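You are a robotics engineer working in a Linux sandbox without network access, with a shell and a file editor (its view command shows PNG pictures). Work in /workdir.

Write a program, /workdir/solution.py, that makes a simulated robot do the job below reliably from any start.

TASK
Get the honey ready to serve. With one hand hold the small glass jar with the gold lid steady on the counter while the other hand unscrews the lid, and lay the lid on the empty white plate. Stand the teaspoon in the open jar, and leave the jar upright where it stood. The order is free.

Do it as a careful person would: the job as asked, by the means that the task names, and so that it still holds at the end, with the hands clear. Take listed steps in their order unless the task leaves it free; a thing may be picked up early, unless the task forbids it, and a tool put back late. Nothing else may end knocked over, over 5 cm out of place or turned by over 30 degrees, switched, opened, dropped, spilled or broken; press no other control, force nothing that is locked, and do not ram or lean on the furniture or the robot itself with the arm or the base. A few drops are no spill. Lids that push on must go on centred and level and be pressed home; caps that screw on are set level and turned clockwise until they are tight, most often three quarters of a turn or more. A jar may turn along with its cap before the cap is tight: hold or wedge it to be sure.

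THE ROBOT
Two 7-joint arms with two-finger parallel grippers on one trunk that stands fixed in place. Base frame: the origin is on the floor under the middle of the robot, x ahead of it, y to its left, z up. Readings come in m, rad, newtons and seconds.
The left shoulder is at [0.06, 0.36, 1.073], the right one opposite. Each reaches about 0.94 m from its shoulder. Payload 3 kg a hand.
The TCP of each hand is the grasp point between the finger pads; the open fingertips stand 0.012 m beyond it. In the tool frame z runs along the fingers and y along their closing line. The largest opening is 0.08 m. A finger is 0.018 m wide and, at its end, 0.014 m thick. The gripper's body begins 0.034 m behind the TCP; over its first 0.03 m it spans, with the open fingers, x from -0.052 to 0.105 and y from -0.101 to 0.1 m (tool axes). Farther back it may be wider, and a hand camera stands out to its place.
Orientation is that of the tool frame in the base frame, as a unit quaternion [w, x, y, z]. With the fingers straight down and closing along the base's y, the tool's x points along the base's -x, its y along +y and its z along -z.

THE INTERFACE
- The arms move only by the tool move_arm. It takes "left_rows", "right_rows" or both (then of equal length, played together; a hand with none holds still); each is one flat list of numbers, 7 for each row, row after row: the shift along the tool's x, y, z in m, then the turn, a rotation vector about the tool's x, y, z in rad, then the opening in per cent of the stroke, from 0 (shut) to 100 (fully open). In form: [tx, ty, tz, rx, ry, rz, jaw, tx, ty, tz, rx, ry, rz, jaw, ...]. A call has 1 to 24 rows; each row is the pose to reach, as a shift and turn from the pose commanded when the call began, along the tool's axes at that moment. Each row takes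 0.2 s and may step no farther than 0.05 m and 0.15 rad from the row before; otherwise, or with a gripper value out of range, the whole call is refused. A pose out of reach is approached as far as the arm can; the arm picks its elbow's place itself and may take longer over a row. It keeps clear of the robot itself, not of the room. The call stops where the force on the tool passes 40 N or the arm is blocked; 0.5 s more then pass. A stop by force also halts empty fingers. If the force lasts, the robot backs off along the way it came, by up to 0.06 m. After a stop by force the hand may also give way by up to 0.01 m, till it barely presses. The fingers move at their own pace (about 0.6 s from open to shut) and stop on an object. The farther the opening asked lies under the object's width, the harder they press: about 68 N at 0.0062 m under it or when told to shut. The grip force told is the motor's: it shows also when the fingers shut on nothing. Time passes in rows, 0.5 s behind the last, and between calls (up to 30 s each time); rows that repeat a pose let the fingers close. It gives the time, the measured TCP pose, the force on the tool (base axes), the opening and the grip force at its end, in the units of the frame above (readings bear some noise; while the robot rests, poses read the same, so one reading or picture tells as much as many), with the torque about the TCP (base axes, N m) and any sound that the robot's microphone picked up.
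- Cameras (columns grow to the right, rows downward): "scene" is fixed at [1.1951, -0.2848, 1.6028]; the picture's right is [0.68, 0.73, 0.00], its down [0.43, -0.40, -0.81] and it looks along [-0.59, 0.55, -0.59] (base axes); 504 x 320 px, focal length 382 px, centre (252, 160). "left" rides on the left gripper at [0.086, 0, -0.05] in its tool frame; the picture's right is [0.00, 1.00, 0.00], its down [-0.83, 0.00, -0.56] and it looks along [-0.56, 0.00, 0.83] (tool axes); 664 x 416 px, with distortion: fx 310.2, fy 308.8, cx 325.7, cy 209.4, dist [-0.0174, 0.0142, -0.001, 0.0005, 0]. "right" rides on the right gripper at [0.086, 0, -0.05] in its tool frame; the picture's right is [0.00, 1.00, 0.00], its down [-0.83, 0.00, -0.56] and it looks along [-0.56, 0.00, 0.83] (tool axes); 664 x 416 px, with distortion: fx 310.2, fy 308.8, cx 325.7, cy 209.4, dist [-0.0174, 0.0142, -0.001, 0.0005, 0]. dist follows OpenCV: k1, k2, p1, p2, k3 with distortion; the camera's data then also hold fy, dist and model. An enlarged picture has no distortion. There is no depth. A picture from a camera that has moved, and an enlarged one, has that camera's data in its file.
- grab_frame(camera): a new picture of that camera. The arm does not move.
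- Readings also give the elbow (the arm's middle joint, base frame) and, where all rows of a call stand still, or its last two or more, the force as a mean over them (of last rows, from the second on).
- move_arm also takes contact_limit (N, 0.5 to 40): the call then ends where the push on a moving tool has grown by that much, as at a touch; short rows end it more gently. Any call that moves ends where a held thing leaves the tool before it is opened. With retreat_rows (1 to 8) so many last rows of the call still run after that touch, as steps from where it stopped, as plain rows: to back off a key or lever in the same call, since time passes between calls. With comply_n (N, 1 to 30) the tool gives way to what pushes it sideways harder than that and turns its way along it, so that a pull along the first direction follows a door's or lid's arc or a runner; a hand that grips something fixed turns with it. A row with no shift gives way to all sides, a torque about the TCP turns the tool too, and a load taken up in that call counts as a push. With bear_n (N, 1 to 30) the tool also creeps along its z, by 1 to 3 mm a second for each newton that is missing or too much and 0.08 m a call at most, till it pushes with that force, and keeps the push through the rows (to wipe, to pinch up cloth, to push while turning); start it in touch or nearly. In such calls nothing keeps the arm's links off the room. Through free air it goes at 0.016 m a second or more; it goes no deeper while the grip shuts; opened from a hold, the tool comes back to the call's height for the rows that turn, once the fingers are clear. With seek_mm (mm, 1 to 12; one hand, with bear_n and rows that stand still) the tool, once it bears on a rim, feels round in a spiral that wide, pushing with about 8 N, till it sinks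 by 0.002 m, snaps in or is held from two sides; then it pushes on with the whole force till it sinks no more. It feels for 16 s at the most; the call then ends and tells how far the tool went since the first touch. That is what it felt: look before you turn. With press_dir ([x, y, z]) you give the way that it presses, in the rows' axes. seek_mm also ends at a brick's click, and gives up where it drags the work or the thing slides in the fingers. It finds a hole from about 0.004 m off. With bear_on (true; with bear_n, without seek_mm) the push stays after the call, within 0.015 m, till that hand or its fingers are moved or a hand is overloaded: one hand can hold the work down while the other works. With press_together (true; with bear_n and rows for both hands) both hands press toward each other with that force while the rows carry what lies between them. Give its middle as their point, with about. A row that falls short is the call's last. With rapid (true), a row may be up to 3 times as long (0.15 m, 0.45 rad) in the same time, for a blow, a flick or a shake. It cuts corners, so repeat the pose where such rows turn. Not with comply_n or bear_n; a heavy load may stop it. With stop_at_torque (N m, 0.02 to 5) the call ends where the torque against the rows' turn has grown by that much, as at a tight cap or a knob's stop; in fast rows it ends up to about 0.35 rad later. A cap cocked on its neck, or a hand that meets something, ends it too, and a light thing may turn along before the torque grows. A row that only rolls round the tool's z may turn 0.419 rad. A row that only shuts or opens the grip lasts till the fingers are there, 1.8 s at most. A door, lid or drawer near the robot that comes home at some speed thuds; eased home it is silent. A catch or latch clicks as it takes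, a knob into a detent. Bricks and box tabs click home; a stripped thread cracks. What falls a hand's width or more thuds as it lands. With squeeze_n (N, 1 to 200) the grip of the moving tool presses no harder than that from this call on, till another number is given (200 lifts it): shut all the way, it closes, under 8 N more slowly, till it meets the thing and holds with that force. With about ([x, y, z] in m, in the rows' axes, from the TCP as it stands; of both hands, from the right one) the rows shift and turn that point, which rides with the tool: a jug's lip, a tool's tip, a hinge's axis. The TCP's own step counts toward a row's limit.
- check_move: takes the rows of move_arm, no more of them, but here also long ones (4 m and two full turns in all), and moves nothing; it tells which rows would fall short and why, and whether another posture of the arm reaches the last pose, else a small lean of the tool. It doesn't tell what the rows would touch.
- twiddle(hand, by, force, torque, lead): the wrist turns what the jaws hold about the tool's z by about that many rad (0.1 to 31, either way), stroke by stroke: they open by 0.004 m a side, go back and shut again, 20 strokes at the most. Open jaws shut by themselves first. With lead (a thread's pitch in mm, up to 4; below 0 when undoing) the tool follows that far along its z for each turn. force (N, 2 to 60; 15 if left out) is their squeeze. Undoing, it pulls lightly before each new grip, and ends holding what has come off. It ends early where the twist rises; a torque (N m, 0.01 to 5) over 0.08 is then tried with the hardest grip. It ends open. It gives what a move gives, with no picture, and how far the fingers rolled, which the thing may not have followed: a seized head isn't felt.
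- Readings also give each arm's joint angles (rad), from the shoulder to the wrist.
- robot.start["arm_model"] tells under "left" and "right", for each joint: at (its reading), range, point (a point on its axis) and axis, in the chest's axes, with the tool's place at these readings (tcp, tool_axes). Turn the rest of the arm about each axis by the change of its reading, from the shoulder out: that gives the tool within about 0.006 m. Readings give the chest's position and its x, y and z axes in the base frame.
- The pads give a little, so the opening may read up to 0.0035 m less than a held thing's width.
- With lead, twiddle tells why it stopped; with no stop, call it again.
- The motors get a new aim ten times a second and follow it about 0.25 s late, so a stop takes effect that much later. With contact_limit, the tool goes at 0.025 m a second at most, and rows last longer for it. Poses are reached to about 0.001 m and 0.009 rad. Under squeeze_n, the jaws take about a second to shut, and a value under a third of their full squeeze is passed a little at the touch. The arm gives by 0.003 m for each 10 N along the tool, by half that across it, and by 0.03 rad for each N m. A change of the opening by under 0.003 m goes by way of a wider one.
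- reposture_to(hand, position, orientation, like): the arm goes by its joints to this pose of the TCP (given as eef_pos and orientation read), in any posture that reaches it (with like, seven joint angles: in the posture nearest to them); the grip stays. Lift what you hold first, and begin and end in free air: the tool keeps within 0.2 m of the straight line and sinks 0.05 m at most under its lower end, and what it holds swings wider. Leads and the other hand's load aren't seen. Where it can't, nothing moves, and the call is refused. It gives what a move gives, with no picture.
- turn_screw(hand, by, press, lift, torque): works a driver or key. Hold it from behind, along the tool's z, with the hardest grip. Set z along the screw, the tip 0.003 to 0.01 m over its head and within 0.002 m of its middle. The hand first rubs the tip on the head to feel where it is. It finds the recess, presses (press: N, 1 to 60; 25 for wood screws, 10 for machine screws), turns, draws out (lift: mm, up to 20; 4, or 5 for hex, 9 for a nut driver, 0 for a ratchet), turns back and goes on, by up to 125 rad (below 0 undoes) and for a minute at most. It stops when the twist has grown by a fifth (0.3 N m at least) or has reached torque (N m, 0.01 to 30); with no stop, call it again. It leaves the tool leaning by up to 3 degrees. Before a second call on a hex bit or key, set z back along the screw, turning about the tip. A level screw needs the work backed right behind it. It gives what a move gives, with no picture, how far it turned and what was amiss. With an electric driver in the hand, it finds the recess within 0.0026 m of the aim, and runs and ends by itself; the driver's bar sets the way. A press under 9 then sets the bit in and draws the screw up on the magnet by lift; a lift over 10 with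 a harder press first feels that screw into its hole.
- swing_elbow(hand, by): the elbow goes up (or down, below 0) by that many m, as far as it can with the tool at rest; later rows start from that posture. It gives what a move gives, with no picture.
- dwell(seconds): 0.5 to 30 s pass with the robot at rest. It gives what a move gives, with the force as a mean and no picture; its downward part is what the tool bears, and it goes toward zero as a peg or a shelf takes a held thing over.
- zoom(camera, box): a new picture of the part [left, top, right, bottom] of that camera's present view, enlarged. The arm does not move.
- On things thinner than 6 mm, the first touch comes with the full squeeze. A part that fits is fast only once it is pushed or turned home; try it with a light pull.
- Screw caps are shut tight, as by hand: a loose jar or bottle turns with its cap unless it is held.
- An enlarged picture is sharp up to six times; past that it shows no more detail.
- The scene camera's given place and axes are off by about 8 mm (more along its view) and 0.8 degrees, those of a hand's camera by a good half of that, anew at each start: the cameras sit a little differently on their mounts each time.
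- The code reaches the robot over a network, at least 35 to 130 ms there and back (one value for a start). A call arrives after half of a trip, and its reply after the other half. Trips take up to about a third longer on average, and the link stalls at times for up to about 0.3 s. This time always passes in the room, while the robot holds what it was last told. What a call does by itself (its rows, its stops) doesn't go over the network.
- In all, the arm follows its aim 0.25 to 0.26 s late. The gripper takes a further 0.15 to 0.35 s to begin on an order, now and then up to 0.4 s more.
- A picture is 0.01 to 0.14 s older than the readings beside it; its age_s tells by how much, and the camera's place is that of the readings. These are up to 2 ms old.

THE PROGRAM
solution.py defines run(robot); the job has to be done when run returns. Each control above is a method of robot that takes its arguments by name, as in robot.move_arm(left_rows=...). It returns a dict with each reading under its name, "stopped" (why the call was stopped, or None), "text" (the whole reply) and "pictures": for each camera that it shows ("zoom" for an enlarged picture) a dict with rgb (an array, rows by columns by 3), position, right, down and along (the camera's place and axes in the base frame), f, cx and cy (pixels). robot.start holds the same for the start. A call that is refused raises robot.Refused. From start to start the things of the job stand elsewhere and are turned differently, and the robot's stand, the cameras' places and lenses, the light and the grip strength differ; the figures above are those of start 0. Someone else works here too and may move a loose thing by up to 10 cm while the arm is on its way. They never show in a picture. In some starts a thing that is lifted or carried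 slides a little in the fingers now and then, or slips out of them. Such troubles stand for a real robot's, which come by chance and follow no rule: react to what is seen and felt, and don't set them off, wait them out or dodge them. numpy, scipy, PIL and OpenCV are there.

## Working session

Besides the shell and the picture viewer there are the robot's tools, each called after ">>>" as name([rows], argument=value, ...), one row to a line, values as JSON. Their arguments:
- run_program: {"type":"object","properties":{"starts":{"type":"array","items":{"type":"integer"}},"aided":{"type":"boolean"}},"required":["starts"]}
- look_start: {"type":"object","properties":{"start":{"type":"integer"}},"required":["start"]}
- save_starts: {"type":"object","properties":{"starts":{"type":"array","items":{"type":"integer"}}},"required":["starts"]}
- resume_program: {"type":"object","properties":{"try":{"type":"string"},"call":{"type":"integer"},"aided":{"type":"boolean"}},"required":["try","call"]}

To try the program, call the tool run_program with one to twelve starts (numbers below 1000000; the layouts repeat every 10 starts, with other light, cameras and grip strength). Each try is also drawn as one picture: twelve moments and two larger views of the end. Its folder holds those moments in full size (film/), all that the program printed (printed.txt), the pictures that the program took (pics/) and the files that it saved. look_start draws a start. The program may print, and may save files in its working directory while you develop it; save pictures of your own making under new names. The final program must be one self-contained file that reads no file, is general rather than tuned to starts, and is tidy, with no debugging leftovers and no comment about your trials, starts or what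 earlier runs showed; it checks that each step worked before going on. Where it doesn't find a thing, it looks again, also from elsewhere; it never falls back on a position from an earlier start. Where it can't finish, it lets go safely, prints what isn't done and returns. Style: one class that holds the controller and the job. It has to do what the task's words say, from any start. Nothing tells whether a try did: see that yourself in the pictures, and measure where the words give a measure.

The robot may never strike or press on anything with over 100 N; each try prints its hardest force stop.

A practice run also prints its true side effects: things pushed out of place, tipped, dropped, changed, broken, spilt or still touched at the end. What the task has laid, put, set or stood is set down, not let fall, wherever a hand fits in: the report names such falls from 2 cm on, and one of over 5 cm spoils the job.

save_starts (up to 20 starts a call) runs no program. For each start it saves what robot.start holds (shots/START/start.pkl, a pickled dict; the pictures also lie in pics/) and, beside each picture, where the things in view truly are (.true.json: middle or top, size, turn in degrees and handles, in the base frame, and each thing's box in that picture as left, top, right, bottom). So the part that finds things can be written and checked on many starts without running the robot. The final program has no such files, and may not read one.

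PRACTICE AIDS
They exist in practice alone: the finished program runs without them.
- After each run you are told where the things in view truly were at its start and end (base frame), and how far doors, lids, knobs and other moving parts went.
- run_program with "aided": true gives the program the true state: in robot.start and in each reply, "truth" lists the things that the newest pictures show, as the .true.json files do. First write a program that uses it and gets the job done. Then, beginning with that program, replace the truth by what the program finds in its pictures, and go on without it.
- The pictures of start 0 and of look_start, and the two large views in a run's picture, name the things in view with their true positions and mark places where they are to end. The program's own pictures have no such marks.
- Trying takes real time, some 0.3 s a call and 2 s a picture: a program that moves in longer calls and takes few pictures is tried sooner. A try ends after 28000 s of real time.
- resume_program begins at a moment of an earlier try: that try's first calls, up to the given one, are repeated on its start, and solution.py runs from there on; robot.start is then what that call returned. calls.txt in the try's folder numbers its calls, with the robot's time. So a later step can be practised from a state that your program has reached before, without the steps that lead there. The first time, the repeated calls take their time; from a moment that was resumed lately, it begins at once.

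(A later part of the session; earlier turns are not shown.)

```bash
cd /workdir; cat src/60_jar.py src/70_spoon.py
```

```text
    # ------------------------------------------------------------- the jar

    def hold_pose(self, jar, azimuth, lift=0.0):
        return self.spot(jar, HOLD_HEIGHT + lift) - 0.004 * self.heading(azimuth), self.aim(azimuth, HOLD_PITCH)

    def take_jar(self, hand, azimuth, posture):
        self.travel(hand, posture)
        self.sight("jar", self.look(hand))
        self.free_move(hand, *self.way_in(*self.hold_pose(self.at["jar"], azimuth))[1], step=0.02)
        self.sight("jar", self.look(hand))
        self.unsure["jar"] = self.at["jar"]
        self.free_move(hand, *self.hold_pose(self.at["jar"], azimuth), step=0.005, contact_limit=5)
        self.grasp(hand, "jar")
        del self.unsure["jar"]

    def press_jar_down(self, hand):
        place, tool = self.pose(hand)
        self.play(hand, [(place, tool)] * 5, bear_n=10, press_dir=(-tool.T @ UP).tolist(), bear_on=True)

    def plan_carrying(self, goal):
        """Hand, azimuth, first posture and line to carry the jar unturned round other things to the goal, or None."""
        way = goal - self.at["jar"]
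        aside = np.array([-way[1], way[0]]) / (np.linalg.norm(way) + 1e-6)
        parts = np.linspace(0, 1, 13)[:, None]
        bows = (0, 0.03, -0.03, 0.06, -0.06, 0.1, -0.1)
        lines = [self.at["jar"] + parts * way + bow * np.sin(np.pi * parts) * aside for bow in bows]
        for line in sorted(lines, key=lambda line: -np.minimum(self.room_for("jar", line), JAR_RADIUS + 0.02).sum()):
            plans = []
            for hand in HANDS if line[:, 0].min() > min(self.front + 0.05, *line[[0, -1], 0]) - 0.001 else ():
                azimuths = -SIDE[hand] * np.arange(-30, 136, 15)
                paths = [self.way_in(*self.hold_pose(line[0], azimuth))
                         + [self.hold_pose(place, azimuth, CARRY_LIFT) for place in line[::2]]
                         + self.way_in(*self.hold_pose(goal, azimuth))[::-1] for azimuth in azimuths]
                scores, postures = self.rate(hand, paths, touching=("jar",), other=False)
                if scores.max() > 0:
                    plans.append((scores.max(), hand, azimuths[scores.argmax()], postures[scores.argmax(), 0], line))
            if plans:
                return max(plans, key=lambda plan: plan[0])[1:]
        return None

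    def carry_jar(self, plan):
        if plan is None:
            raise Setback("there is no way to carry the jar where it is wanted")
        hand, azimuth, posture, line = plan
        self.park(OTHER[hand])
        self.take_jar(hand, azimuth, posture)
        self.homes.setdefault("jar", self.at["jar"])
        self.free_move(hand, self.pose(hand)[0] + CARRY_LIFT * UP, step=0.006)
        if self.width(hand) < self.grip_width[hand] - 0.004:
            raise Setback("the jar has slid down in the fingers")
        corners = [self.pose(hand)] + [self.hold_pose(place, azimuth, CARRY_LIFT) for place in line[1:]]
        poses = self.along(corners, 0.015)
        self.check_free(hand, self.play(hand, poses + poses[-1:], contact_limit=4))
        if not self.touch_down(hand, CARRY_LIFT + 0.008):
            raise Setback("the jar has found no footing")
        self.let_go(hand)

    def plan_making_room(self, suits):
        """A plan to carry the jar to a free spot near the work spot for which suits() holds, or None."""
        stood = self.at["jar"]
        off_plates_way = (0, -0.2 * SIDE[self.plate_hand()] * (self.plate_is_next() or self.astray("plate")))
        spots = self.free_spots("jar", 0.75 * WORK_SPOT + 0.25 * stood + off_plates_way, 0.15)
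        for spot in spots[:4] + spots[4:40:6]:
            self.note("jar", spot)
            self.things["jar"].append((*spot, JAR_RADIUS + 0.02, self.counter + JAR_HEIGHT))
            suitable = suits()
            self.note("jar", stood)
            plan = suitable and self.plan_carrying(spot)
            if plan:
                return plan
        return None

    def return_jar(self):
        self.carry_jar(self.plan_carrying(self.homes["jar"]))

    def plate_hand(self):
        return "left" if self.at["plate"][1] > 0 else "right"

    def bearing(self, hand, place):
        """The azimuth from that hand's shoulder to a place."""
        x, y = place[:2] - self.chains[hand]["points"][1, :2]
        return np.degrees(np.arctan2(y, x))

    def plate_nearer(self, by):
        return self.at["plate"] - by * self.heading(self.bearing(self.plate_hand(), self.at["plate"]))[:2]

    def lid_pose(self, azimuth, lift=0.0):
        return self.spot(self.at["jar"], LID_TOP + lift), self.aim(azimuth, LID_PITCH)

    def plan_strokes(self, hold_azimuth, hold_posture):
        """First and last azimuth of the widest strokes that clear the holding hand, and a posture; or None."""
        swings = [hold_azimuth + 180 + np.array([first, first + sweep]) for sweep in (2 * WIDEST_SWING, 50, 35)
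                  for first in np.unique(np.linspace(-WIDEST_SWING, WIDEST_SWING - sweep, 3))]
        paths = [self.way_in(*self.lid_pose((first + last) / 2))
                 + [self.lid_pose(first + part * (last - first)) for part in (0.25, 0, 0.25, 0.5, 0.75, 1)]
                 for first, last in swings]
        choice = self.choose(self.plate_hand(), paths, merit=np.ptp(swings, axis=1) / 40,
                             touching=("jar", "hand"), other=hold_posture)
        return choice and (*swings[choice[0]], choice[1][0])

    def plan_holding(self):
        """Azimuth and first posture of a hold on the jar that lets the hand on the plate's side work, or None."""
        holder = OTHER[self.plate_hand()]
        azimuths = -SIDE[holder] * np.arange(40, 131, 10)
        paths = [self.way_in(*self.hold_pose(self.at["jar"], azimuth)) for azimuth in azimuths]
        scores, postures = self.rate(holder, paths, touching=("jar",), other=False)
        plans = []
        for n in np.flatnonzero(scores > 0):
            strokes = self.plan_strokes(azimuths[n], postures[n, -1])
            if strokes:
                plans.append((scores[n] + (strokes[1] - strokes[0]) / 40, azimuths[n], postures[n, 0]))
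        return max(plans, key=lambda plan: plan[0])[1:] if plans else None

    def open_jar(self):
        """Hold the jar down with one hand and unscrew the lid with the hand on the plate's side."""
        opener = self.plate_hand()
        plan = self.plan_holding()
        if plan is None:
            return self.carry_jar(self.plan_making_room(self.plan_holding))
        self.park(opener)
        self.take_jar(OTHER[opener], *plan)
        self.press_jar_down(OTHER[opener])
        strokes = self.plan_strokes(plan[0], self.joints(OTHER[opener]))
        if strokes is None:
            raise Setback("the lid is out of reach")
        first, last, posture = strokes
        self.travel(opener, posture)
        self.sight("jar", self.look(opener))
        self.free_move(opener, *self.lid_pose((first + last) / 2, 0.02), step=0.015)
        self.free_move(opener, *self.lid_pose((first + last) / 2), step=0.004, contact_limit=4)
        self.unscrew(opener, first, last)
        self.jar_open = True
        self.carry_lid(opener)
        self.free_move(opener, *self.lid_pose((first + last) / 2, 0.025), turn=0.08)
        self.free_move(opener, self.pose(opener)[0] - 0.05 * self.pose(opener)[1][:, 2], step=0.015)

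    def unscrew(self, hand, first, last):
        """Turn the lid anticlockwise, stroke by stroke, till a light pull lifts it off."""
        for _ in range(int(720 / (last - first))):
            rise, next_rise = np.minimum(THREAD_PITCH / 360 * (self.lid_turned + np.array([0, last - first])), 0.003)
            self.free_move(hand, *self.lid_pose(first, rise))
            self.grasp(hand, "lid")
            self.free_move(hand, *self.lid_pose(last, next_rise), turn=0.09)
            self.lid_turned += last - first
            if self.lid_turned >= 270:
                if not self.shift(hand, 0.015 * UP, step=0.001, contact_limit=4):
                    return
                self.free_move(hand, *self.lid_pose(last, next_rise))
                self.press_jar_down(OTHER[hand])
            self.held[hand] = None
            self.set_jaw(hand, OPENING)
        raise Setback("the lid does not come off")

    # ------------------------------------------------------------- the lid

    def lid_paths(self, place):
        """Ways to come down on a place with the lid, or on the lid, from all sides."""
        return [[(self.spot(place, height), self.aim(azimuth, LID_PITCH))
                 for height in (HOVER, 0.08, PLATE_WELL + LID_HEIGHT)] for azimuth in range(-150, 181, 15)]

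    def plan_laying(self, hand, offs=(0, 0.02, 0.03, 0.04), **setting):
        """The pose that lays the lid on the plate, as near its middle as may be, and the first posture; or None."""
        for off in offs:
            paths = self.lid_paths(self.plate_nearer(off))
            choice = self.choose(hand, paths, seeds=6, touching=("plate", "counter", "lid"), **setting)
            if choice is not None:
                return paths[choice[0]][-1], choice[1][0]
        return None

    def lay_lid(self):
        hand = self.holder_of("lid")
        plan = self.plan_laying(hand)
        if plan is None:
            self.park(OTHER[hand])
            plan = self.plan_laying(hand)
        if plan is None:
            return self.put_away()
        (place, tool), posture = plan
        self.travel(hand, posture)
        self.sight("plate", self.look(hand))
        self.free_move(hand, place + 0.025 * UP, tool, step=0.02)
        if not self.touch_down(hand, 0.035):
            raise Setback("the lid has not met the plate")
        self.let_go(hand)
        self.lid_set_down = True

    def pick_lid(self):
        hand = self.plate_hand()
        self.park(OTHER[hand])
        paths = self.lid_paths(self.at["lid"])
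        choice = (self.choose(hand, paths, seeds=6, touching=("counter", "lid"))
                  or self.choose(hand, paths, seeds=6, touching=("plate", "counter", "lid")))
        if choice is None:
            return self.clear_jar_from("lid")
        self.travel(hand, choice[1][0])
        self.sight("lid", self.look(hand))
        self.free_move(hand, self.spot(self.at["lid"], 0.045), paths[choice[0]][-1][1], step=0.02)
        self.touch_down(hand, 0.035)
        self.grasp(hand, "lid")
        self.carry_lid(hand)
        self.free_move(hand, self.pose(hand)[0] + 0.06 * UP, step=0.012)

    def clear_jar_from(self, name):
        """Make room for the hand by a thing that can't be picked up."""
        if self.apart("jar", self.at[name]) > 0.2:
            raise Setback(f"the {name} is out of reach")
        self.carry_jar(self.plan_making_room(lambda: self.apart("jar", self.at[name]) > 0.2))

    # ----------------------------------------------------------- the spoon

    def spoon_grasp(self, lean, camera_up, skew):
        """The pose with the fingers' lowest corners on the counter by the handle's end, the tip in it, the opening."""
        azimuth, back = self.at["spoon"][2], 0.055 - 0.0003 * lean - (0.01 if skew else 0)
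        tool = self.aim(azimuth + skew, 90 - lean, camera_up)
        corner = np.array([-FINGER_HALF_WIDTH if camera_up else FINGER_HALF_WIDTH, 0, FINGER_TIP])
        to_tip = (back + SPOON_LENGTH / 2) * self.heading(azimuth + (skew + 90) % 180 - 90) + 0.004 * UP
        place = self.spot(self.at["spoon"]) - back * self.heading(azimuth) - tool @ corner
        return place, tool, corner + tool.T @ to_tip, 0.03 + 0.04 * abs(self.heading(skew)[1])

    def drag(self, skew):
        """Fingers that come askew only turn the spoon into line and draw it this far, for the next try."""
        return (0.002 * UP - 0.05 * self.heading(self.at["spoon"][2] + skew)) * bool(skew % 180)

    def spoon_on_plate(self):
        return bool(self.apart("plate", self.at["spoon"]) < PLATE_RADIUS + 0.02)

    def plan_picking(self, hands, grips, rate_use):
        """Hand, grip and first posture to pick the spoon up, or None; rate_use(hand, tip) rates what is to follow."""
        touching = ("spoon", "counter") + ("plate",) * self.spoon_on_plate()
        use = functools.cache(lambda hand, *grip: rate_use(hand, self.spoon_grasp(*grip)[2]))
        for skews in SKEWS:
            plans = []
            for hand, (rank, (lean, camera_up)), skew in itertools.product(hands, enumerate(grips), skews):
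                place, tool, _, opening = self.spoon_grasp(lean, camera_up, skew)
                sights = [self.aim(self.at["spoon"][2] + skew, pitch, camera_up)
                          for pitch in ((58, 75, 40) if camera_up else (85,))]
                paths = [[self.viewpoint(self.spot(self.at["spoon"]), sight, 0.24), (place + 0.06 * UP, tool),
                          (place, tool), (place + self.drag(skew), tool)] for sight in sights]
                scores, postures = self.rate(hand, paths, touching=touching, jaw=opening, other=False)
                usefulness = use(hand, lean, camera_up, 180 * (abs(skew) > 90)) if scores.max() > 0 else -1
                if usefulness > 0:
                    plans.append((scores.max() + usefulness - 0.1 * rank, hand, (lean, camera_up, skew),
                                  postures[scores.argmax(), 0]))
            if plans:
                return max(plans, key=lambda plan: plan[0])[1:]
        return None

    def pick_spoon(self, hand, grip, posture):
        self.park(OTHER[hand])
        self.travel(hand, posture)
        self.sight("spoon", self.look(hand))
        place, tool, tip, self.jaw[hand] = self.spoon_grasp(*grip)
        self.unsure["spoon"] = self.at["spoon"][:2]
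        self.free_move(hand, place + 0.06 * UP, tool)
        self.free_move(hand, place + (0.007 + PLATE_HEIGHT * self.spoon_on_plate()) * UP, tool, step=0.004,
                       contact_limit=4)
        if not self.touch_down(hand, self.pose(hand)[0][2] - place[2] + 0.006, step=0.0006):
            raise Setback("the fingers have not come down on the counter")
        drag = self.drag(grip[2])
        if drag.any():
            self.set_jaw(hand, 0.0035, squeeze=6)
            self.shift(hand, drag, step=0.005, contact_limit=8)
            self.unsure["spoon"] = self.at["spoon"][:2] + drag[:2]
            del self.things["spoon"]
            return self.let_go(hand)
        # The fingers stop short of shutting at first, so that they don't crush a handle that rolls over.
        if any(self.set_jaw(hand, 0.0035, squeeze) < 0.005 for squeeze in (6, SQUEEZE)):
            self.false_spoons.append(self.at["spoon"])
            del self.things["spoon"]
            raise Setback("the fingers have not found the spoon's handle")
        self.grasp(hand, "spoon")
        del self.unsure["spoon"]
        self.carry_spoon(hand, tip)
        self.tries_with_spoon = 0
        self.free_move(hand, self.pose(hand)[0] + 0.06 * UP, step=0.012)

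    def plan_drawing(self):
        """Hand, path and first posture to draw the spoon to open ground under the shut fingertips, or None."""
        way = self.spot((self.front + 0.2, 0)) - self.spot(self.at["spoon"])
        way *= min(1, 0.08 / np.linalg.norm(way))
        for along, hand in itertools.product((0.048, 0.02, -0.01, -0.04), HANDS):
            point = self.spot(self.at["spoon"], 0.024) + along * self.heading(self.at["spoon"][2])
            tools = [self.aim(self.bearing(hand, point) + turn, pitch) for turn in (0, -30, 30) for pitch in (42, 60)]
            paths = [[(point + step, tool) for step in (0.08 * UP, 0 * UP, way / 2, way)] for tool in tools]
            choice = self.choose(hand, paths, touching=("spoon", "plate", "counter"), jaw=0, other=False)
            if choice is not None:
                return hand, paths[choice[0]], choice[1][0]
        return None

    def draw_spoon(self):
        plan = self.plan_drawing()
        if plan is None:
            return self.carry_jar(self.plan_making_room(self.plan_drawing))
        hand, (_, (first, tool), _, (last, _)), posture = plan
        self.park(OTHER[hand])
        self.travel(hand, posture)
        self.jaw[hand] = 0
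        self.free_move(hand, first + 0.025 * UP, tool, step=0.01)
        self.unsure["spoon"] = self.at["spoon"][:2] + (last - first)[:2]
        if self.touch_down(hand, 0.045):
            here = self.pose(hand)
            self.play(hand, [here] * 4 + self.between(here, (here[0] + last - first, tool), 0.005), bear_n=4,
                      press_dir=(-tool.T @ UP).tolist())
        del self.things["spoon"]
        self.let_go(hand)

    def standing_path(self, tip, azimuth):
        """Poses that bring the spoon upright over the jar from the side, lower it to the bottom and back off."""
        angle = np.degrees(np.arctan2(*tip[::2]))
        tool = self.aim(azimuth, 92 - abs(angle), angle < 0)
        place = self.spot(self.at["jar"], JAR_FLOOR) - 0.004 * self.heading(azimuth) - tool @ tip
        return [(place + 0.115 * UP - 0.09 * self.heading(azimuth), tool), (place + 0.115 * UP, tool),
                (place + 0.06 * UP, tool)] + self.way_in(place, tool)[::-1]

    def plan_standing(self, hand, tip, azimuths=None, **setting):
        """Score, azimuth and postures of the best way to stand the spoon: crosswise and clear of the counter's edge."""
        azimuths = -SIDE[hand] * np.arange(-60, 136, 15) if azimuths is None else np.array(azimuths)
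        paths = [self.standing_path(tip, azimuth) for azimuth in azimuths]
        scores, postures = self.rate(hand, paths, seeds=8, touching=("jar", "counter"), **setting)
        risks = self.edge_risk(np.array([path[0][0] for path in paths]))
        scores += (scores > 0) * (2 + 0.3 * np.cos(np.radians(azimuths + 65 * SIDE[hand])) - 1.5 * risks.clip(0, 1))
        return scores.max(), azimuths[scores.argmax()], postures[scores.argmax()]

    def post_watcher(self, watcher, azimuth, postures):
        """Bring the free hand's camera to where it sees the spoon over the jar, best aslant from the front."""
        ways = list(itertools.product((-140, -125, -110, -95, -80, 80, 95, 110, 125, 140), (15, 0)))
        paths = [[self.viewpoint(self.spot(self.at["jar"], JAR_HEIGHT + 0.04), self.aim(azimuth + turn, pitch), 0.3)]
                 for turn, pitch in ways]
        rated = [self.rate(watcher, paths, other=posture) for posture in postures[[0, 3]]]
        scores = np.minimum(rated[0][0], rated[1][0])
        if scores.max() <= 0:
            raise Setback("the other hand can't watch the jar")
        merit = np.array([-abs(abs(turn) - 120) / 30 for turn, _ in ways])
        merit += self.rng.uniform(0, self.tries_with_spoon - 1, len(ways))
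        self.travel(watcher, rated[0][1][np.argmax(np.where(scores > 0, scores + merit, -np.inf)), 0])

    def sight_tip(self, hand, empty, view):
        """See how the spoon lies in the fingers; gives how far its tip is from where it was thought to be."""
        expected, tip = self.spoon_in_hand, self.find_held_tip(empty, view, self.pose(hand))
        self.check_hold(hand)
        if tip is None:
            raise Setback("the spoon is not to be seen in the hand")
        self.carry_spoon(hand, tip)
        return np.linalg.norm(tip - expected)

    def aim_spoon(self, hand, azimuth):
        """Bring the tip over the jar's mouth, as the other hand's camera sees it; gives the pose at the bottom."""
        empty = self.look(OTHER[hand])
        self.sight("jar", empty)
        for _ in range(3):
            self.free_move(hand, *self.standing_path(self.spoon_in_hand, azimuth)[1])
            surprise = self.sight_tip(hand, empty, self.look(OTHER[hand]))
            if self.plan_standing(hand, self.spoon_in_hand, [azimuth], start=self.joints(hand))[0] < 0:
                raise Setback("the spoon has turned too far in the fingers")
            if surprise < 0.015:
                return self.standing_path(self.spoon_in_hand, azimuth)[3]
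        raise Setback("the spoon keeps turning in the fingers")

    def plan_fetching(self):
        """A plan to pick the spoon up in a way that suits what it is wanted for next, or None."""
        if self.plate_is_next():
            return self.plan_picking([self.plate_hand()], [LEVER_GRIP], lambda hand, tip: min(
                self.plan_swing(hand, self.plate_nearer(by), tip, side, WIDEST_SWEEP, other=False)[0]
                for side in (-1, 1) for by in (0, 0.08)))
        return self.plan_picking(HANDS, SPOON_GRIPS, lambda hand, tip: self.plan_standing(hand, tip, other=False)[0])

    def fetch_spoon(self):
        """Pick the spoon up. If no grip suits, the jar is moved first, or else the spoon is laid down anew."""
        self.fetches += 1
        if self.fetches > MOST_FETCHES:
            raise Setback("the spoon has been fetched again and again to no avail")
        plan = self.plan_fetching()
        if plan is None:
            carrying = self.plan_making_room(lambda: self.plan_fetching() and (self.jar_open or self.plan_holding()))
            if carrying:
                return self.carry_jar(carrying)
            plan = self.plan_picking(HANDS, SPOON_GRIPS, lambda hand, tip: 1)
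        if plan:
            return self.pick_spoon(*plan)
        return self.draw_spoon() if self.apart("jar", self.at["spoon"]) > 0.2 else self.clear_jar_from("spoon")

    def stand_spoon(self):
        hand = self.holder_of("spoon")
        self.tries_with_spoon += 1
        score, azimuth, postures = self.plan_standing(hand, self.spoon_in_hand, other=False)
        if score < 0:
            return self.put_away()
        if self.tries_with_spoon > 1:
            self.park(OTHER[hand])
        self.travel(hand, postures[0])
        self.post_watcher(OTHER[hand], azimuth, postures)
        place, tool = self.aim_spoon(hand, azimuth)
        self.free_move(hand, place + 0.11 * UP, tool)
        if self.touch_down(hand, 0.085, step=0.005):
            raise Setback("the spoon has met the jar's rim")
        if not self.touch_down(hand, 0.045):
            raise Setback("the spoon has not met the jar's bottom")
        self.let_go(hand)
        self.things["jar"].append((*self.at["jar"], 0.045, self.counter + SPOON_LENGTH))
```

```bash
cd /workdir; cat src/80_plate.py src/90_job.py; cat dev/t67.py dev/harness.py dev/off.py dev/build.sh dev/final.sh
```

```text
    # ----------------------------------------------------------- the plate
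    # A plate that is beyond the hand's reach is walked nearer with the spoon, and pushed back with the lid on it.

    def swing_path(self, plate, tip, side, sweep, slant, dip):
        """Poses in which the edge of the spoon's bowl tips the plate onto its foot and swings it round that point.

        The fingers close along the load, so that the spoon doesn't turn between them.
        """
        azimuth = self.bearing(self.plate_hand(), self.at["plate"])
        outward = [self.heading(azimuth + 180 - side * angle) for angle in 15 + sweep * np.linspace(0.25, 1.25, 5)]
        way = (tip - SPOON_PIVOT) / np.linalg.norm(tip - SPOON_PIVOT)
        load = np.sign(slant) * (UP - 0.25 * outward[2])
        tool = Rotation.align_vectors([self.aim(azimuth + slant, dip)[:, 2], load], [way, (0, 1, 0)],
                                      weights=[np.inf, 1])[0].as_matrix()
        bowl = tool @ (tip - 0.014 * way + 0.003 * np.cross((0, 1, 0), way))
        arc = [self.spot(plate) + PLATE_FOOT * outward[0] + 0.042 * out - bowl for out in outward]
        places = ([arc[0] + 0.055 * UP - 0.14 * self.heading(azimuth), arc[0] + 0.04 * UP]
                  + [place + 0.017 * UP for place in arc] + [arc[-1] + 0.045 * UP])
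        return [(place, tool) for place in places]

    def plan_swing(self, hand, plate, tip, side, widest, **setting):
        """Score, path and first posture of the widest swing that the arm can make."""
        shapes = list(itertools.product(widest * np.array([1, 0.8, 0.62, 0.45]), (15, 25, 35), (32, 35, 38, 42)))
        paths = [self.swing_path(plate, tip, side, sweep, SIDE[hand] * slant, dip) for sweep, slant, dip in shapes]
        scores, postures = self.rate(hand, paths, seeds=8, touching=("plate", "spoon", "counter"), jaw=0, **setting)
        lowest = [min(place[2] + HAND_BALLS[:, :3] @ tool[2] - HAND_BALLS[:, 3]) for _, _, (place, tool), *_ in paths]
        scores[np.array(lowest) < self.counter + 0.012] = -1
        best = np.argmax((scores > 0) * (scores + np.array(shapes)[:, 0] / 15))
        self.debug = shapes[best]
        return scores[best], paths[best], postures[best, 0]

    def plate_is_next(self):
        most_turn = 18 if self.holder_of("spoon") else 24
        return not self.lid_laid() and (abs(self.plate_turned) > most_turn or self.plate_too_far())

    def plate_too_far(self):
        """Whether the lid can't be laid; as long as the spoon is at hand, some reach to spare is asked for."""
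        offs = (0, 0.024) if self.holder_of("spoon") else (0, 0.032)
        return self.plan_laying(self.plate_hand(), offs, other=False) is None

    def swing_plate(self):
        """Walk the plate one step nearer, on the side that undoes the turn it has got so far."""
        hand, side = self.holder_of("spoon"), 1 if self.plate_turned >= 0 else -1
        self.tries_with_spoon += 1
        widest = min(1.4 * abs(self.plate_turned) + (28 if self.plate_too_far() else 5), WIDEST_SWEEP)
        score, path, posture = self.plan_swing(hand, self.at["plate"], self.spoon_in_hand, side, widest)
        if score < 0:
            return self.put_away()
        self.travel(hand, posture)
        seen_at = self.at["plate"]
        empty = self.look_from_afar(seen_at)
        self.sight("plate", empty)
        self.free_move(hand, *path[1], step=0.015)
        self.sight_tip(hand, empty, self.look_from_afar(seen_at))
        before = self.at["plate"]
        score, path, _ = self.plan_swing(hand, before, self.spoon_in_hand, side, widest, start=self.joints(hand))
        if score < 0:
            raise Setback("the spoon has turned too far in the fingers")
        self.homes.setdefault("plate", before)
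        self.unsure["plate"] = before
        self.free_move(hand, *path[1], step=0.008, turn=0.06)
        if not self.touch_down(hand, 0.035):
            raise Setback("the spoon has not met the plate")
        sink = self.pose(hand)[0] - path[2][0] - 0.012 * UP
        arc = [self.pose(hand)] + [(place + sink, tool) for place, tool in path[2:-1]]
        self.check_free(hand, self.play(hand, self.along(arc, 0.004), contact_limit=6))
        self.free_move(hand, *path[-1], step=0.003)
        after = self.find_plate([self.look_from_afar(before)], before)
        if after is not None and np.linalg.norm(after - before) < 1.4 * PLATE_FOOT:
            self.note("plate", after)
            self.plate_turned -= side * np.degrees(2 * np.arcsin(self.apart("plate", before) / 2 / PLATE_FOOT))
            if self.apart("plate", before) > 0.006:
                self.tries_with_spoon = self.fetches = 0

    def pushing_path(self, short, pitch):
        """Poses in which two fingertips push the plate by its rim to that far short of where it stood."""
        way = self.homes["plate"] - self.at["plate"]
        azimuth = np.degrees(np.arctan2(*way[::-1]))
        ahead, tool = self.heading(azimuth), self.aim(azimuth, pitch)
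        first = self.spot(self.at["plate"], 0.025) - (PLATE_RADIUS + 0.03) * ahead
        last = self.spot(self.homes["plate"], 0.025) - (PLATE_RADIUS + 0.01 + short) * ahead
        return ([(first + 0.12 * UP, tool)] + [(first + part * (last - first), tool) for part in (0, 0.5, 0.8, 1)]
                + self.way_in(last - 0.015 * ahead, tool)[::-1])

    def plan_pushing(self):
        """Shortfall and pitch of the push that takes the plate nearest to where it stood, and a posture; or None."""
        shapes = np.array(list(itertools.product(np.arange(0, HOME_SLACK["plate"] - 0.005, 0.004), (39, 42, 46))))
        choice = self.choose(self.plate_hand(), [self.pushing_path(*shape) for shape in shapes],
                             merit=-100 * shapes[:, 0], touching=("plate", "lid"), jaw=0.03, other=False)
        return choice and (shapes[choice[0]], choice[1][0])

    def push_plate_back(self):
        hand, plan = self.plate_hand(), self.plan_pushing()
        if plan is None:
            return self.carry_jar(self.plan_making_room(self.plan_pushing))
        shape, posture = plan
        self.park(OTHER[hand])
        self.travel(hand, posture)
        self.sight("plate", self.look(hand))
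        _, first, _, _, last, clear, *_ = self.pushing_path(*shape)
        self.jaw[hand] = 0.03
        self.free_move(hand, first[0] + 0.03 * UP, first[1], step=0.02)
        self.free_move(hand, *first, step=0.004, contact_limit=3)
        self.unsure.update(plate=self.homes["plate"], lid=self.homes["plate"])
        self.free_move(hand, *last, step=0.004, contact_limit=12)
        self.free_move(hand, *clear, step=0.006)
        self.let_go(hand)

    # ------------------------------------------------------------- the job

    def lid_laid(self):
        return self.lid_set_down and "lid" in self.things and self.apart("lid", self.at["plate"]) < 0.06

    def astray(self, name):
        return name in self.homes and self.apart(name, self.homes[name]) > HOME_SLACK[name]

    def release_jar(self):
        self.let_go(self.holder_of("jar"))

    def next_step(self):
        """What is to be done now, or None when all is done."""
        if not self.surveyed:
            return self.survey
        if self.holder_of("jar") and not self.holder_of("lid"):
            return self.release_jar
        if self.unsure:
            return self.locate
        if self.holder_of("lid"):
            return self.lay_lid
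        plate_next = self.plate_is_next()
        spoon_next = self.lid_laid() and not self.astray("plate") and not self.spoon_stands
        if self.holder_of("spoon"):
            if self.tries_with_spoon == 2 or not (plate_next or spoon_next):
                return self.put_away
            return self.swing_plate if plate_next else self.stand_spoon
        if plate_next or spoon_next:
            return self.fetch_spoon
        if not self.lid_laid():
            return self.pick_lid if self.jar_open else self.open_jar
        if not self.spoon_stands:
            return self.push_plate_back
        if self.astray("jar"):
            return self.return_jar
        return None if self.inspected else self.inspect

    def attempt(self, step, *arguments):
        """Run a step; tells whether it went through."""
        try:
            step(*arguments)
        except (Setback, ValueError, cv2.error, self.robot.Refused) as trouble:
            print(f"Setback: {trouble}")
            return False
        return True

    def wind_up(self):
        """Leave nothing in the hands, the things in their places if it can be, and the arms clear."""
        self.attempt(self.recover)
        for hand in HANDS:
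            if self.held[hand] and not self.attempt(self.put_away):
                self.attempt(self.touch_down, hand, 0.3)
                self.attempt(self.let_go, hand)
        for name, put_back in (("plate", self.push_plate_back), ("jar", self.return_jar)):
            if self.astray(name) and name not in self.unsure and not (self.attempt(put_back)
                                                                      and self.attempt(self.locate)):
                self.attempt(self.recover)
        for hand in HANDS:
            self.attempt(self.park, hand)

    def report(self):
        goals = {"unscrewing the lid": self.jar_open, "laying the lid on the plate": self.lid_laid(),
                 "standing the spoon in the jar": self.spoon_stands,
                 "leaving the jar where it stood": not self.astray("jar"),
                 "leaving the plate where it stood": not self.astray("plate"),
                 "a last look at it all": self.inspected and not self.unsure}
        undone = [goal for goal, done in goals.items() if not done]
        print("Not done: " + "; ".join(undone) + "." if undone else "The honey is ready to serve.")

    def work(self):
        failures = 0
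        for _ in range(MOST_STEPS):
            step = self.next_step()
            if step is None or failures == MOST_FAILURES_IN_A_ROW:
                break
            if self.attempt(step):
                failures = 0
            else:
                failures += 1
                self.attempt(self.recover)
        self.wind_up()
        self.report()


def run(robot):
    HoneyJob(robot).work()
from off import *
import glob,re
for f in sorted(glob.glob('../runs/05[2-7]_*/extra.pkl')):
    f=f.split('/')[2]; E=[e for e in pickle.load(open(f'../runs/{f}/extra.pkl','rb')) if e[0]=='tip']
    if not E: continue
    S=pickle.load(open(f'../runs/{f}/snaps.pkl','rb')); j=snap2(f,max(S))
    old={int(m[0]):(m[1],m[2]) for m in re.findall(r'\[(\d+) \d+s\] +held_tip .*? found (?:\((\S+),|None).*score (\S+)',open(f'../runs/{f}/log.txt').read())}
    out=[]
    for _,n,empty,view,pose,exp,true in E:
        j.spoon_in_hand=exp; tip=j.find_held_tip(empty,view,pose)
        a=None if tip is None else round(float(np.degrees(np.arctan2(tip[0],tip[2]))),1)
        o=old[n]
        if a is None or not o[0] or abs(a-float(o[0]))>1.5 or j.debug<float(o[1])-0.1: out.append(f'n{n} {view.camera} old {o} new {a} {j.debug:.2f} true {None if true is None else np.degrees(np.arctan2(true[0],true[2])).round()}')
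    print(f,len(E),*out,sep='\n    ')
for f,n in (('057_start122',80),('056_start82',167)):
    j=snap2(f,n); p=j.plan_drawing(); print(f,j.at,p and (p[0],p[1][1][0],p[1][3][0]))
import sys,pickle,time,traceback,functools,os; sys.path.insert(0,'/workdir/dev')
from main import *
np.set_printoptions(precision=4,suppress=True,linewidth=200)
STEPS=('survey','open_jar','carry_jar','take_jar','unscrew','lay_lid','pick_spoon','stand_spoon','return_jar','locate','tour','pick_lid','swing_plate','push_plate_back','put_away','recover','inspect','move_jar','aim_spoon','release_jar','wind_up','found_at_jar','post_watcher','fetch_spoon','draw_spoon')
NAMES={'lid':'lid','jar':'honey jar','spoon':'teaspoon','plate':'side plate'}
class Dev(HoneyJob):
    fault=None
    limit=800
    def __init__(s,robot):
        s.f=open('log.txt','w'); s.n=0; s.T={}; s.views=[]; s.tag=''; s.snaps={}; s.extra=[]; s.t0=time.process_time()
        super().__init__(robot); s.upd(robot.start)
    def log(s,*a): print('[%d %.0fs]'%(s.n,s.state['t']),*a,file=s.f,flush=True)
    def upd(s,r):
        t=r.get('truth')
        if t:
            for o in (t['things'] if isinstance(t,dict) else t):
                if 'centre' in o and o['name'] in NAMES.values():
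                    new=(np.array(o['centre']),o['yaw'],o['tilt']); old=s.T.get(o['name'])
                    if old is None or np.linalg.norm(old[0]-new[0])>0.0015 or abs(old[1]-new[1])>2 or abs(old[2]-new[2])>1: s.log('   TRUTH',o['name'],*new)
                    s.T[o['name']]=new
    def call(s,control,**k):
        if s.fault: s.fault(s,control,k)
        if time.process_time()-s.t0>s.limit or s.n>700: raise TimeoutError('dev time limit')
        try: r=super().call(control,**k)
        except s.robot.Refused as e:
            s.log('REFUSED',control,e); raise
        s.n+=1
        h=k.get('hand') or ('left' if 'left_rows' in k else 'right' if 'right_rows' in k else None)
        ex=[l[:70] for l in r['text'].split('\n') if not l.startswith(('left','right','chest','t:','taken','truth'))and 'times;' not in l and len(l)<400]
        if h: s.log(control,h,{a:b for a,b in k.items() if a not in('left_rows','right_rows','hand','position','orientation','like','press_dir')},'p',s.pose(h)[0],'F',r[h+'_ft_force'],'T',r[h+'_torque'],'w',s.width(h),'clr',np.round(s.clearance(h,s.joints(h)),3).ravel(),ex or '')
        s.upd(r); return r
    def read_picture(s,cam,pic):
        v=super().read_picture(cam,pic); s.views.append((s.n,s.tag,v,dict(s.T),dict(s.held),s.jar_open,s.spoon_stands)); return v
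    def save(s):
        pickle.dump((s.views,s.counter,s.mounts,getattr(s,'start0',None) or dict(s.robot.start),s.bare,s.front),open('views.pkl','wb')); pickle.dump(s.snaps,open('snaps.pkl','wb')); pickle.dump(s.extra,open('extra.pkl','wb'))
    def find_held_tip(s,empty,view,pose):
        r=super().find_held_tip(empty,view,pose); true=None
        if 'teaspoon' in s.T:
            p,t=pose; true=t.T@(s.T['teaspoon'][0]-p)
        ang=lambda v: None if v is None else (round(float(np.degrees(np.arctan2(v[0],v[2]))),1),round(float(np.linalg.norm(v)),4))
        s.log('    held_tip expected',ang(s.spoon_in_hand),'found',ang(r),'true centre',ang(true),'y',None if true is None else true[1].round(4),'score %.2f'%s.debug)
        s.extra.append(('tip',s.n,empty,view,pose,s.spoon_in_hand,true)); return r
    def spoon_in_jar(s,view):
        r=super().spoon_in_jar(view); s.log('    spoon_in_jar',r,np.round(s.debug,3)); s.extra.append(('in',s.n,view,s.at['jar'],dict(s.T))); return r
    def plan_swing(s,*a,**k):
        r=super().plan_swing(*a,**k)
        if s.tag=='swing_plate': s.log('    plan_swing',np.round(r[0],2),np.round(s.debug),'turned %.0f'%s.plate_turned)
        return r
    def verdict(s):
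        T=s.T
        if len(T)<4: return ''
        return 'TRUE lid-plate %.3f h %.3f tilt %d | spoon-jar %.3f h %.3f | jar tilt %d'%(np.linalg.norm((T['lid'][0]-T['side plate'][0])[:2]),T['lid'][0][2]-0.925,T['lid'][2],np.linalg.norm((T['teaspoon'][0]-T['honey jar'][0])[:2]),T['teaspoon'][0][2]-0.925,T['honey jar'][2])
def wrap(name):
    f=getattr(HoneyJob,name,None)
    if f is None: return
    def g(s,*a,**k):
        s.log('==',name,[x for x in a if isinstance(x,(str,int,float,np.number,tuple)) and name!='carry_jar'],list(s.unsure) if name=='locate' else ''); old=s.tag; s.tag=name
        s.snaps.setdefault(s.n,pickle.dumps({k:v for k,v in s.__dict__.items() if k not in('robot','f','views','snaps','debug','state','chains','maps','extra','fault','start0','tag','t0','survey','pick_spoon','lay_lid','open_jar')}))
        try: return f(s,*a,**k)
        except Setback as e: s.log('SETBACK',name,e); raise
        except (ValueError,cv2.error): s.log(traceback.format_exc()); raise
        finally: s.tag=old
    setattr(Dev,name,g)
for n in STEPS: wrap(n)
def wrapf(name,thing):
    f=getattr(HoneyJob,name)
    def g(s,views,*a,**k):
        s.debug=None; r=f(s,views,*a,**k)
        d=s.debug[:2] if isinstance(s.debug,tuple) else s.debug
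        s.log('   ',name,len(views),'->',r,'score',None if d is None else np.round(d,2),'err mm',None if r is None or thing not in s.T else ((r[:2]-s.T[thing][0][:2])*1000).round(1))
        return r
    setattr(Dev,name,g)
for n,t in (('find_lid','lid'),('find_plate','side plate'),('find_spoon','teaspoon'),('find_mouth','honey jar')): wrapf(n,t)
def go(j):
    t=time.process_time()
    try: j.work()
    except Exception as e: print('FAIL',j.n,repr(e)); j.log(traceback.format_exc())
    j.save(); print('calls',j.n,'cpu %.0f'%(time.process_time()-t),j.verdict())
def run(robot): go(Dev(robot))

def resumed(robot,folder,n=None):
    import types
    views,counter,mounts,start,bare,front=pickle.load(open(f'/workdir/runs/{folder}/views.pkl','rb'))
    now=dict(robot.start); j=Dev(types.SimpleNamespace(start=start)); j.robot=robot; j.state.update(now)
    j.counter,j.mounts,j.bare,j.front=counter,mounts,bare,front
    if n is not None:
        j.__dict__.update(pickle.loads(pickle.load(open(f'/workdir/runs/{folder}/snaps.pkl','rb'))[n]))
    j.start0=start; j.upd(now)
    return j
import sys,pickle,json,time,types; sys.path.insert(0,'/workdir/dev')
from main import *
from mont import mont
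np.set_printoptions(precision=4,suppress=True,linewidth=200)
def truth(k):
    T={}
    for c in ('scene','left','right'):
        for o in json.load(open(f'/workdir/shots/{k%10}/pics/000_{c}.true.json'))['things']:
            if 'centre' in o: T[o['name']]=o
    return T
def load(k,run='011'):
    shots,start=pickle.load(open(f'/workdir/runs/{run}_start{k}/survey.pkl','rb'))
    j=HoneyJob(types.SimpleNamespace(start=start)); V=[]
    for c,p,st in shots:
        j.state.update(st); V.append(j.read_picture(c,p))
    return j,V
def cal(k,run='011'):
    import os
    j,V=load(k,run); f=f'/workdir/dev/cal_{run}_{k}.pkl'
    if os.path.exists(f): j.counter,j.mounts=pickle.load(open(f,'rb'))
    else:
        j.calibrate(V[:3]); j.calibrate(V); pickle.dump((j.counter,j.mounts),open(f,'wb'))
    return j,V

def runviews(folder):
    views,counter,mounts,start,bare,front=pickle.load(open(f'/workdir/runs/{folder}/views.pkl','rb'))
    j=HoneyJob(types.SimpleNamespace(start=start)); j.counter,j.mounts,j.bare,j.front=counter,mounts,bare,front
    return j,views

def snap(folder,n):
    j,views=runviews(folder)
    S=pickle.load(open(f'/workdir/runs/{folder}/snaps.pkl','rb'))
    j.__dict__.update(pickle.loads(S[n])); return j,views

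def snap2(folder,n):
    k=int(folder.split('start')[1])%10
    start=pickle.load(open(f'/workdir/shots/{k}/start.pkl','rb'))
    j=HoneyJob(types.SimpleNamespace(start=start))
    S=pickle.load(open(f'/workdir/runs/{folder}/snaps.pkl','rb'))
    j.__dict__.update(pickle.loads(S[n])); return j
def explain(j,hand,path,seeds=40,**setting):
    chain=j.chains[hand]
    spread=j.rng.uniform(-1,1,(seeds,7))*[0.9,0.4,1.1,0.5,2.6,0.9,2.6]
    q=np.clip(np.array([0.3,0.2,0,1.8,0,1.2,-0.7])+spread,chain['low'],chain['high'])
    alive=np.ones(seeds,bool)
    for k,(p,t) in enumerate(path):
        a,arr=j.inverse(hand,np.tile(p,(seeds,1)),np.tile(t,(seeds,1,1)),q,12 if k else 36)
        ag,hg=j.clearance(hand,a,**setting); lim=np.minimum(a-chain['low'],chain['high']-a).min(axis=1)
        step=np.abs(a-q).max(axis=1) if k else np.zeros(seeds)
        ok=dict(arr=arr,arm=ag>0.015,hand=hg>0.003,lim=lim>0.08,elbow=a[:,3]>0.55,step=step<1)
        print(k,p.round(3),'alive',alive.sum(),{n:int((alive&~v).sum()) for n,v in ok.items()},'best arm %.3f hand %.3f'%(ag[alive&arr].max(initial=-9),hg[alive&arr].max(initial=-9)))
        for v in ok.values(): alive&=v
        q=a
    print('end alive',alive.sum()); return q[alive]
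#!/bin/bash
cd /workdir; cat src/*.py > dev/main.py
#!/bin/bash
cd /workdir; cat src/*.py > dev/main.py; grep -v "self\.debug\|self\.maps" dev/main.py > solution.py
awk 'length>120{print "long line " FNR}' solution.py; python -c "import ast,sys; ast.parse(open('solution.py').read())" && wc -l solution.py; python -m pyflakes solution.py 2>/dev/null
```

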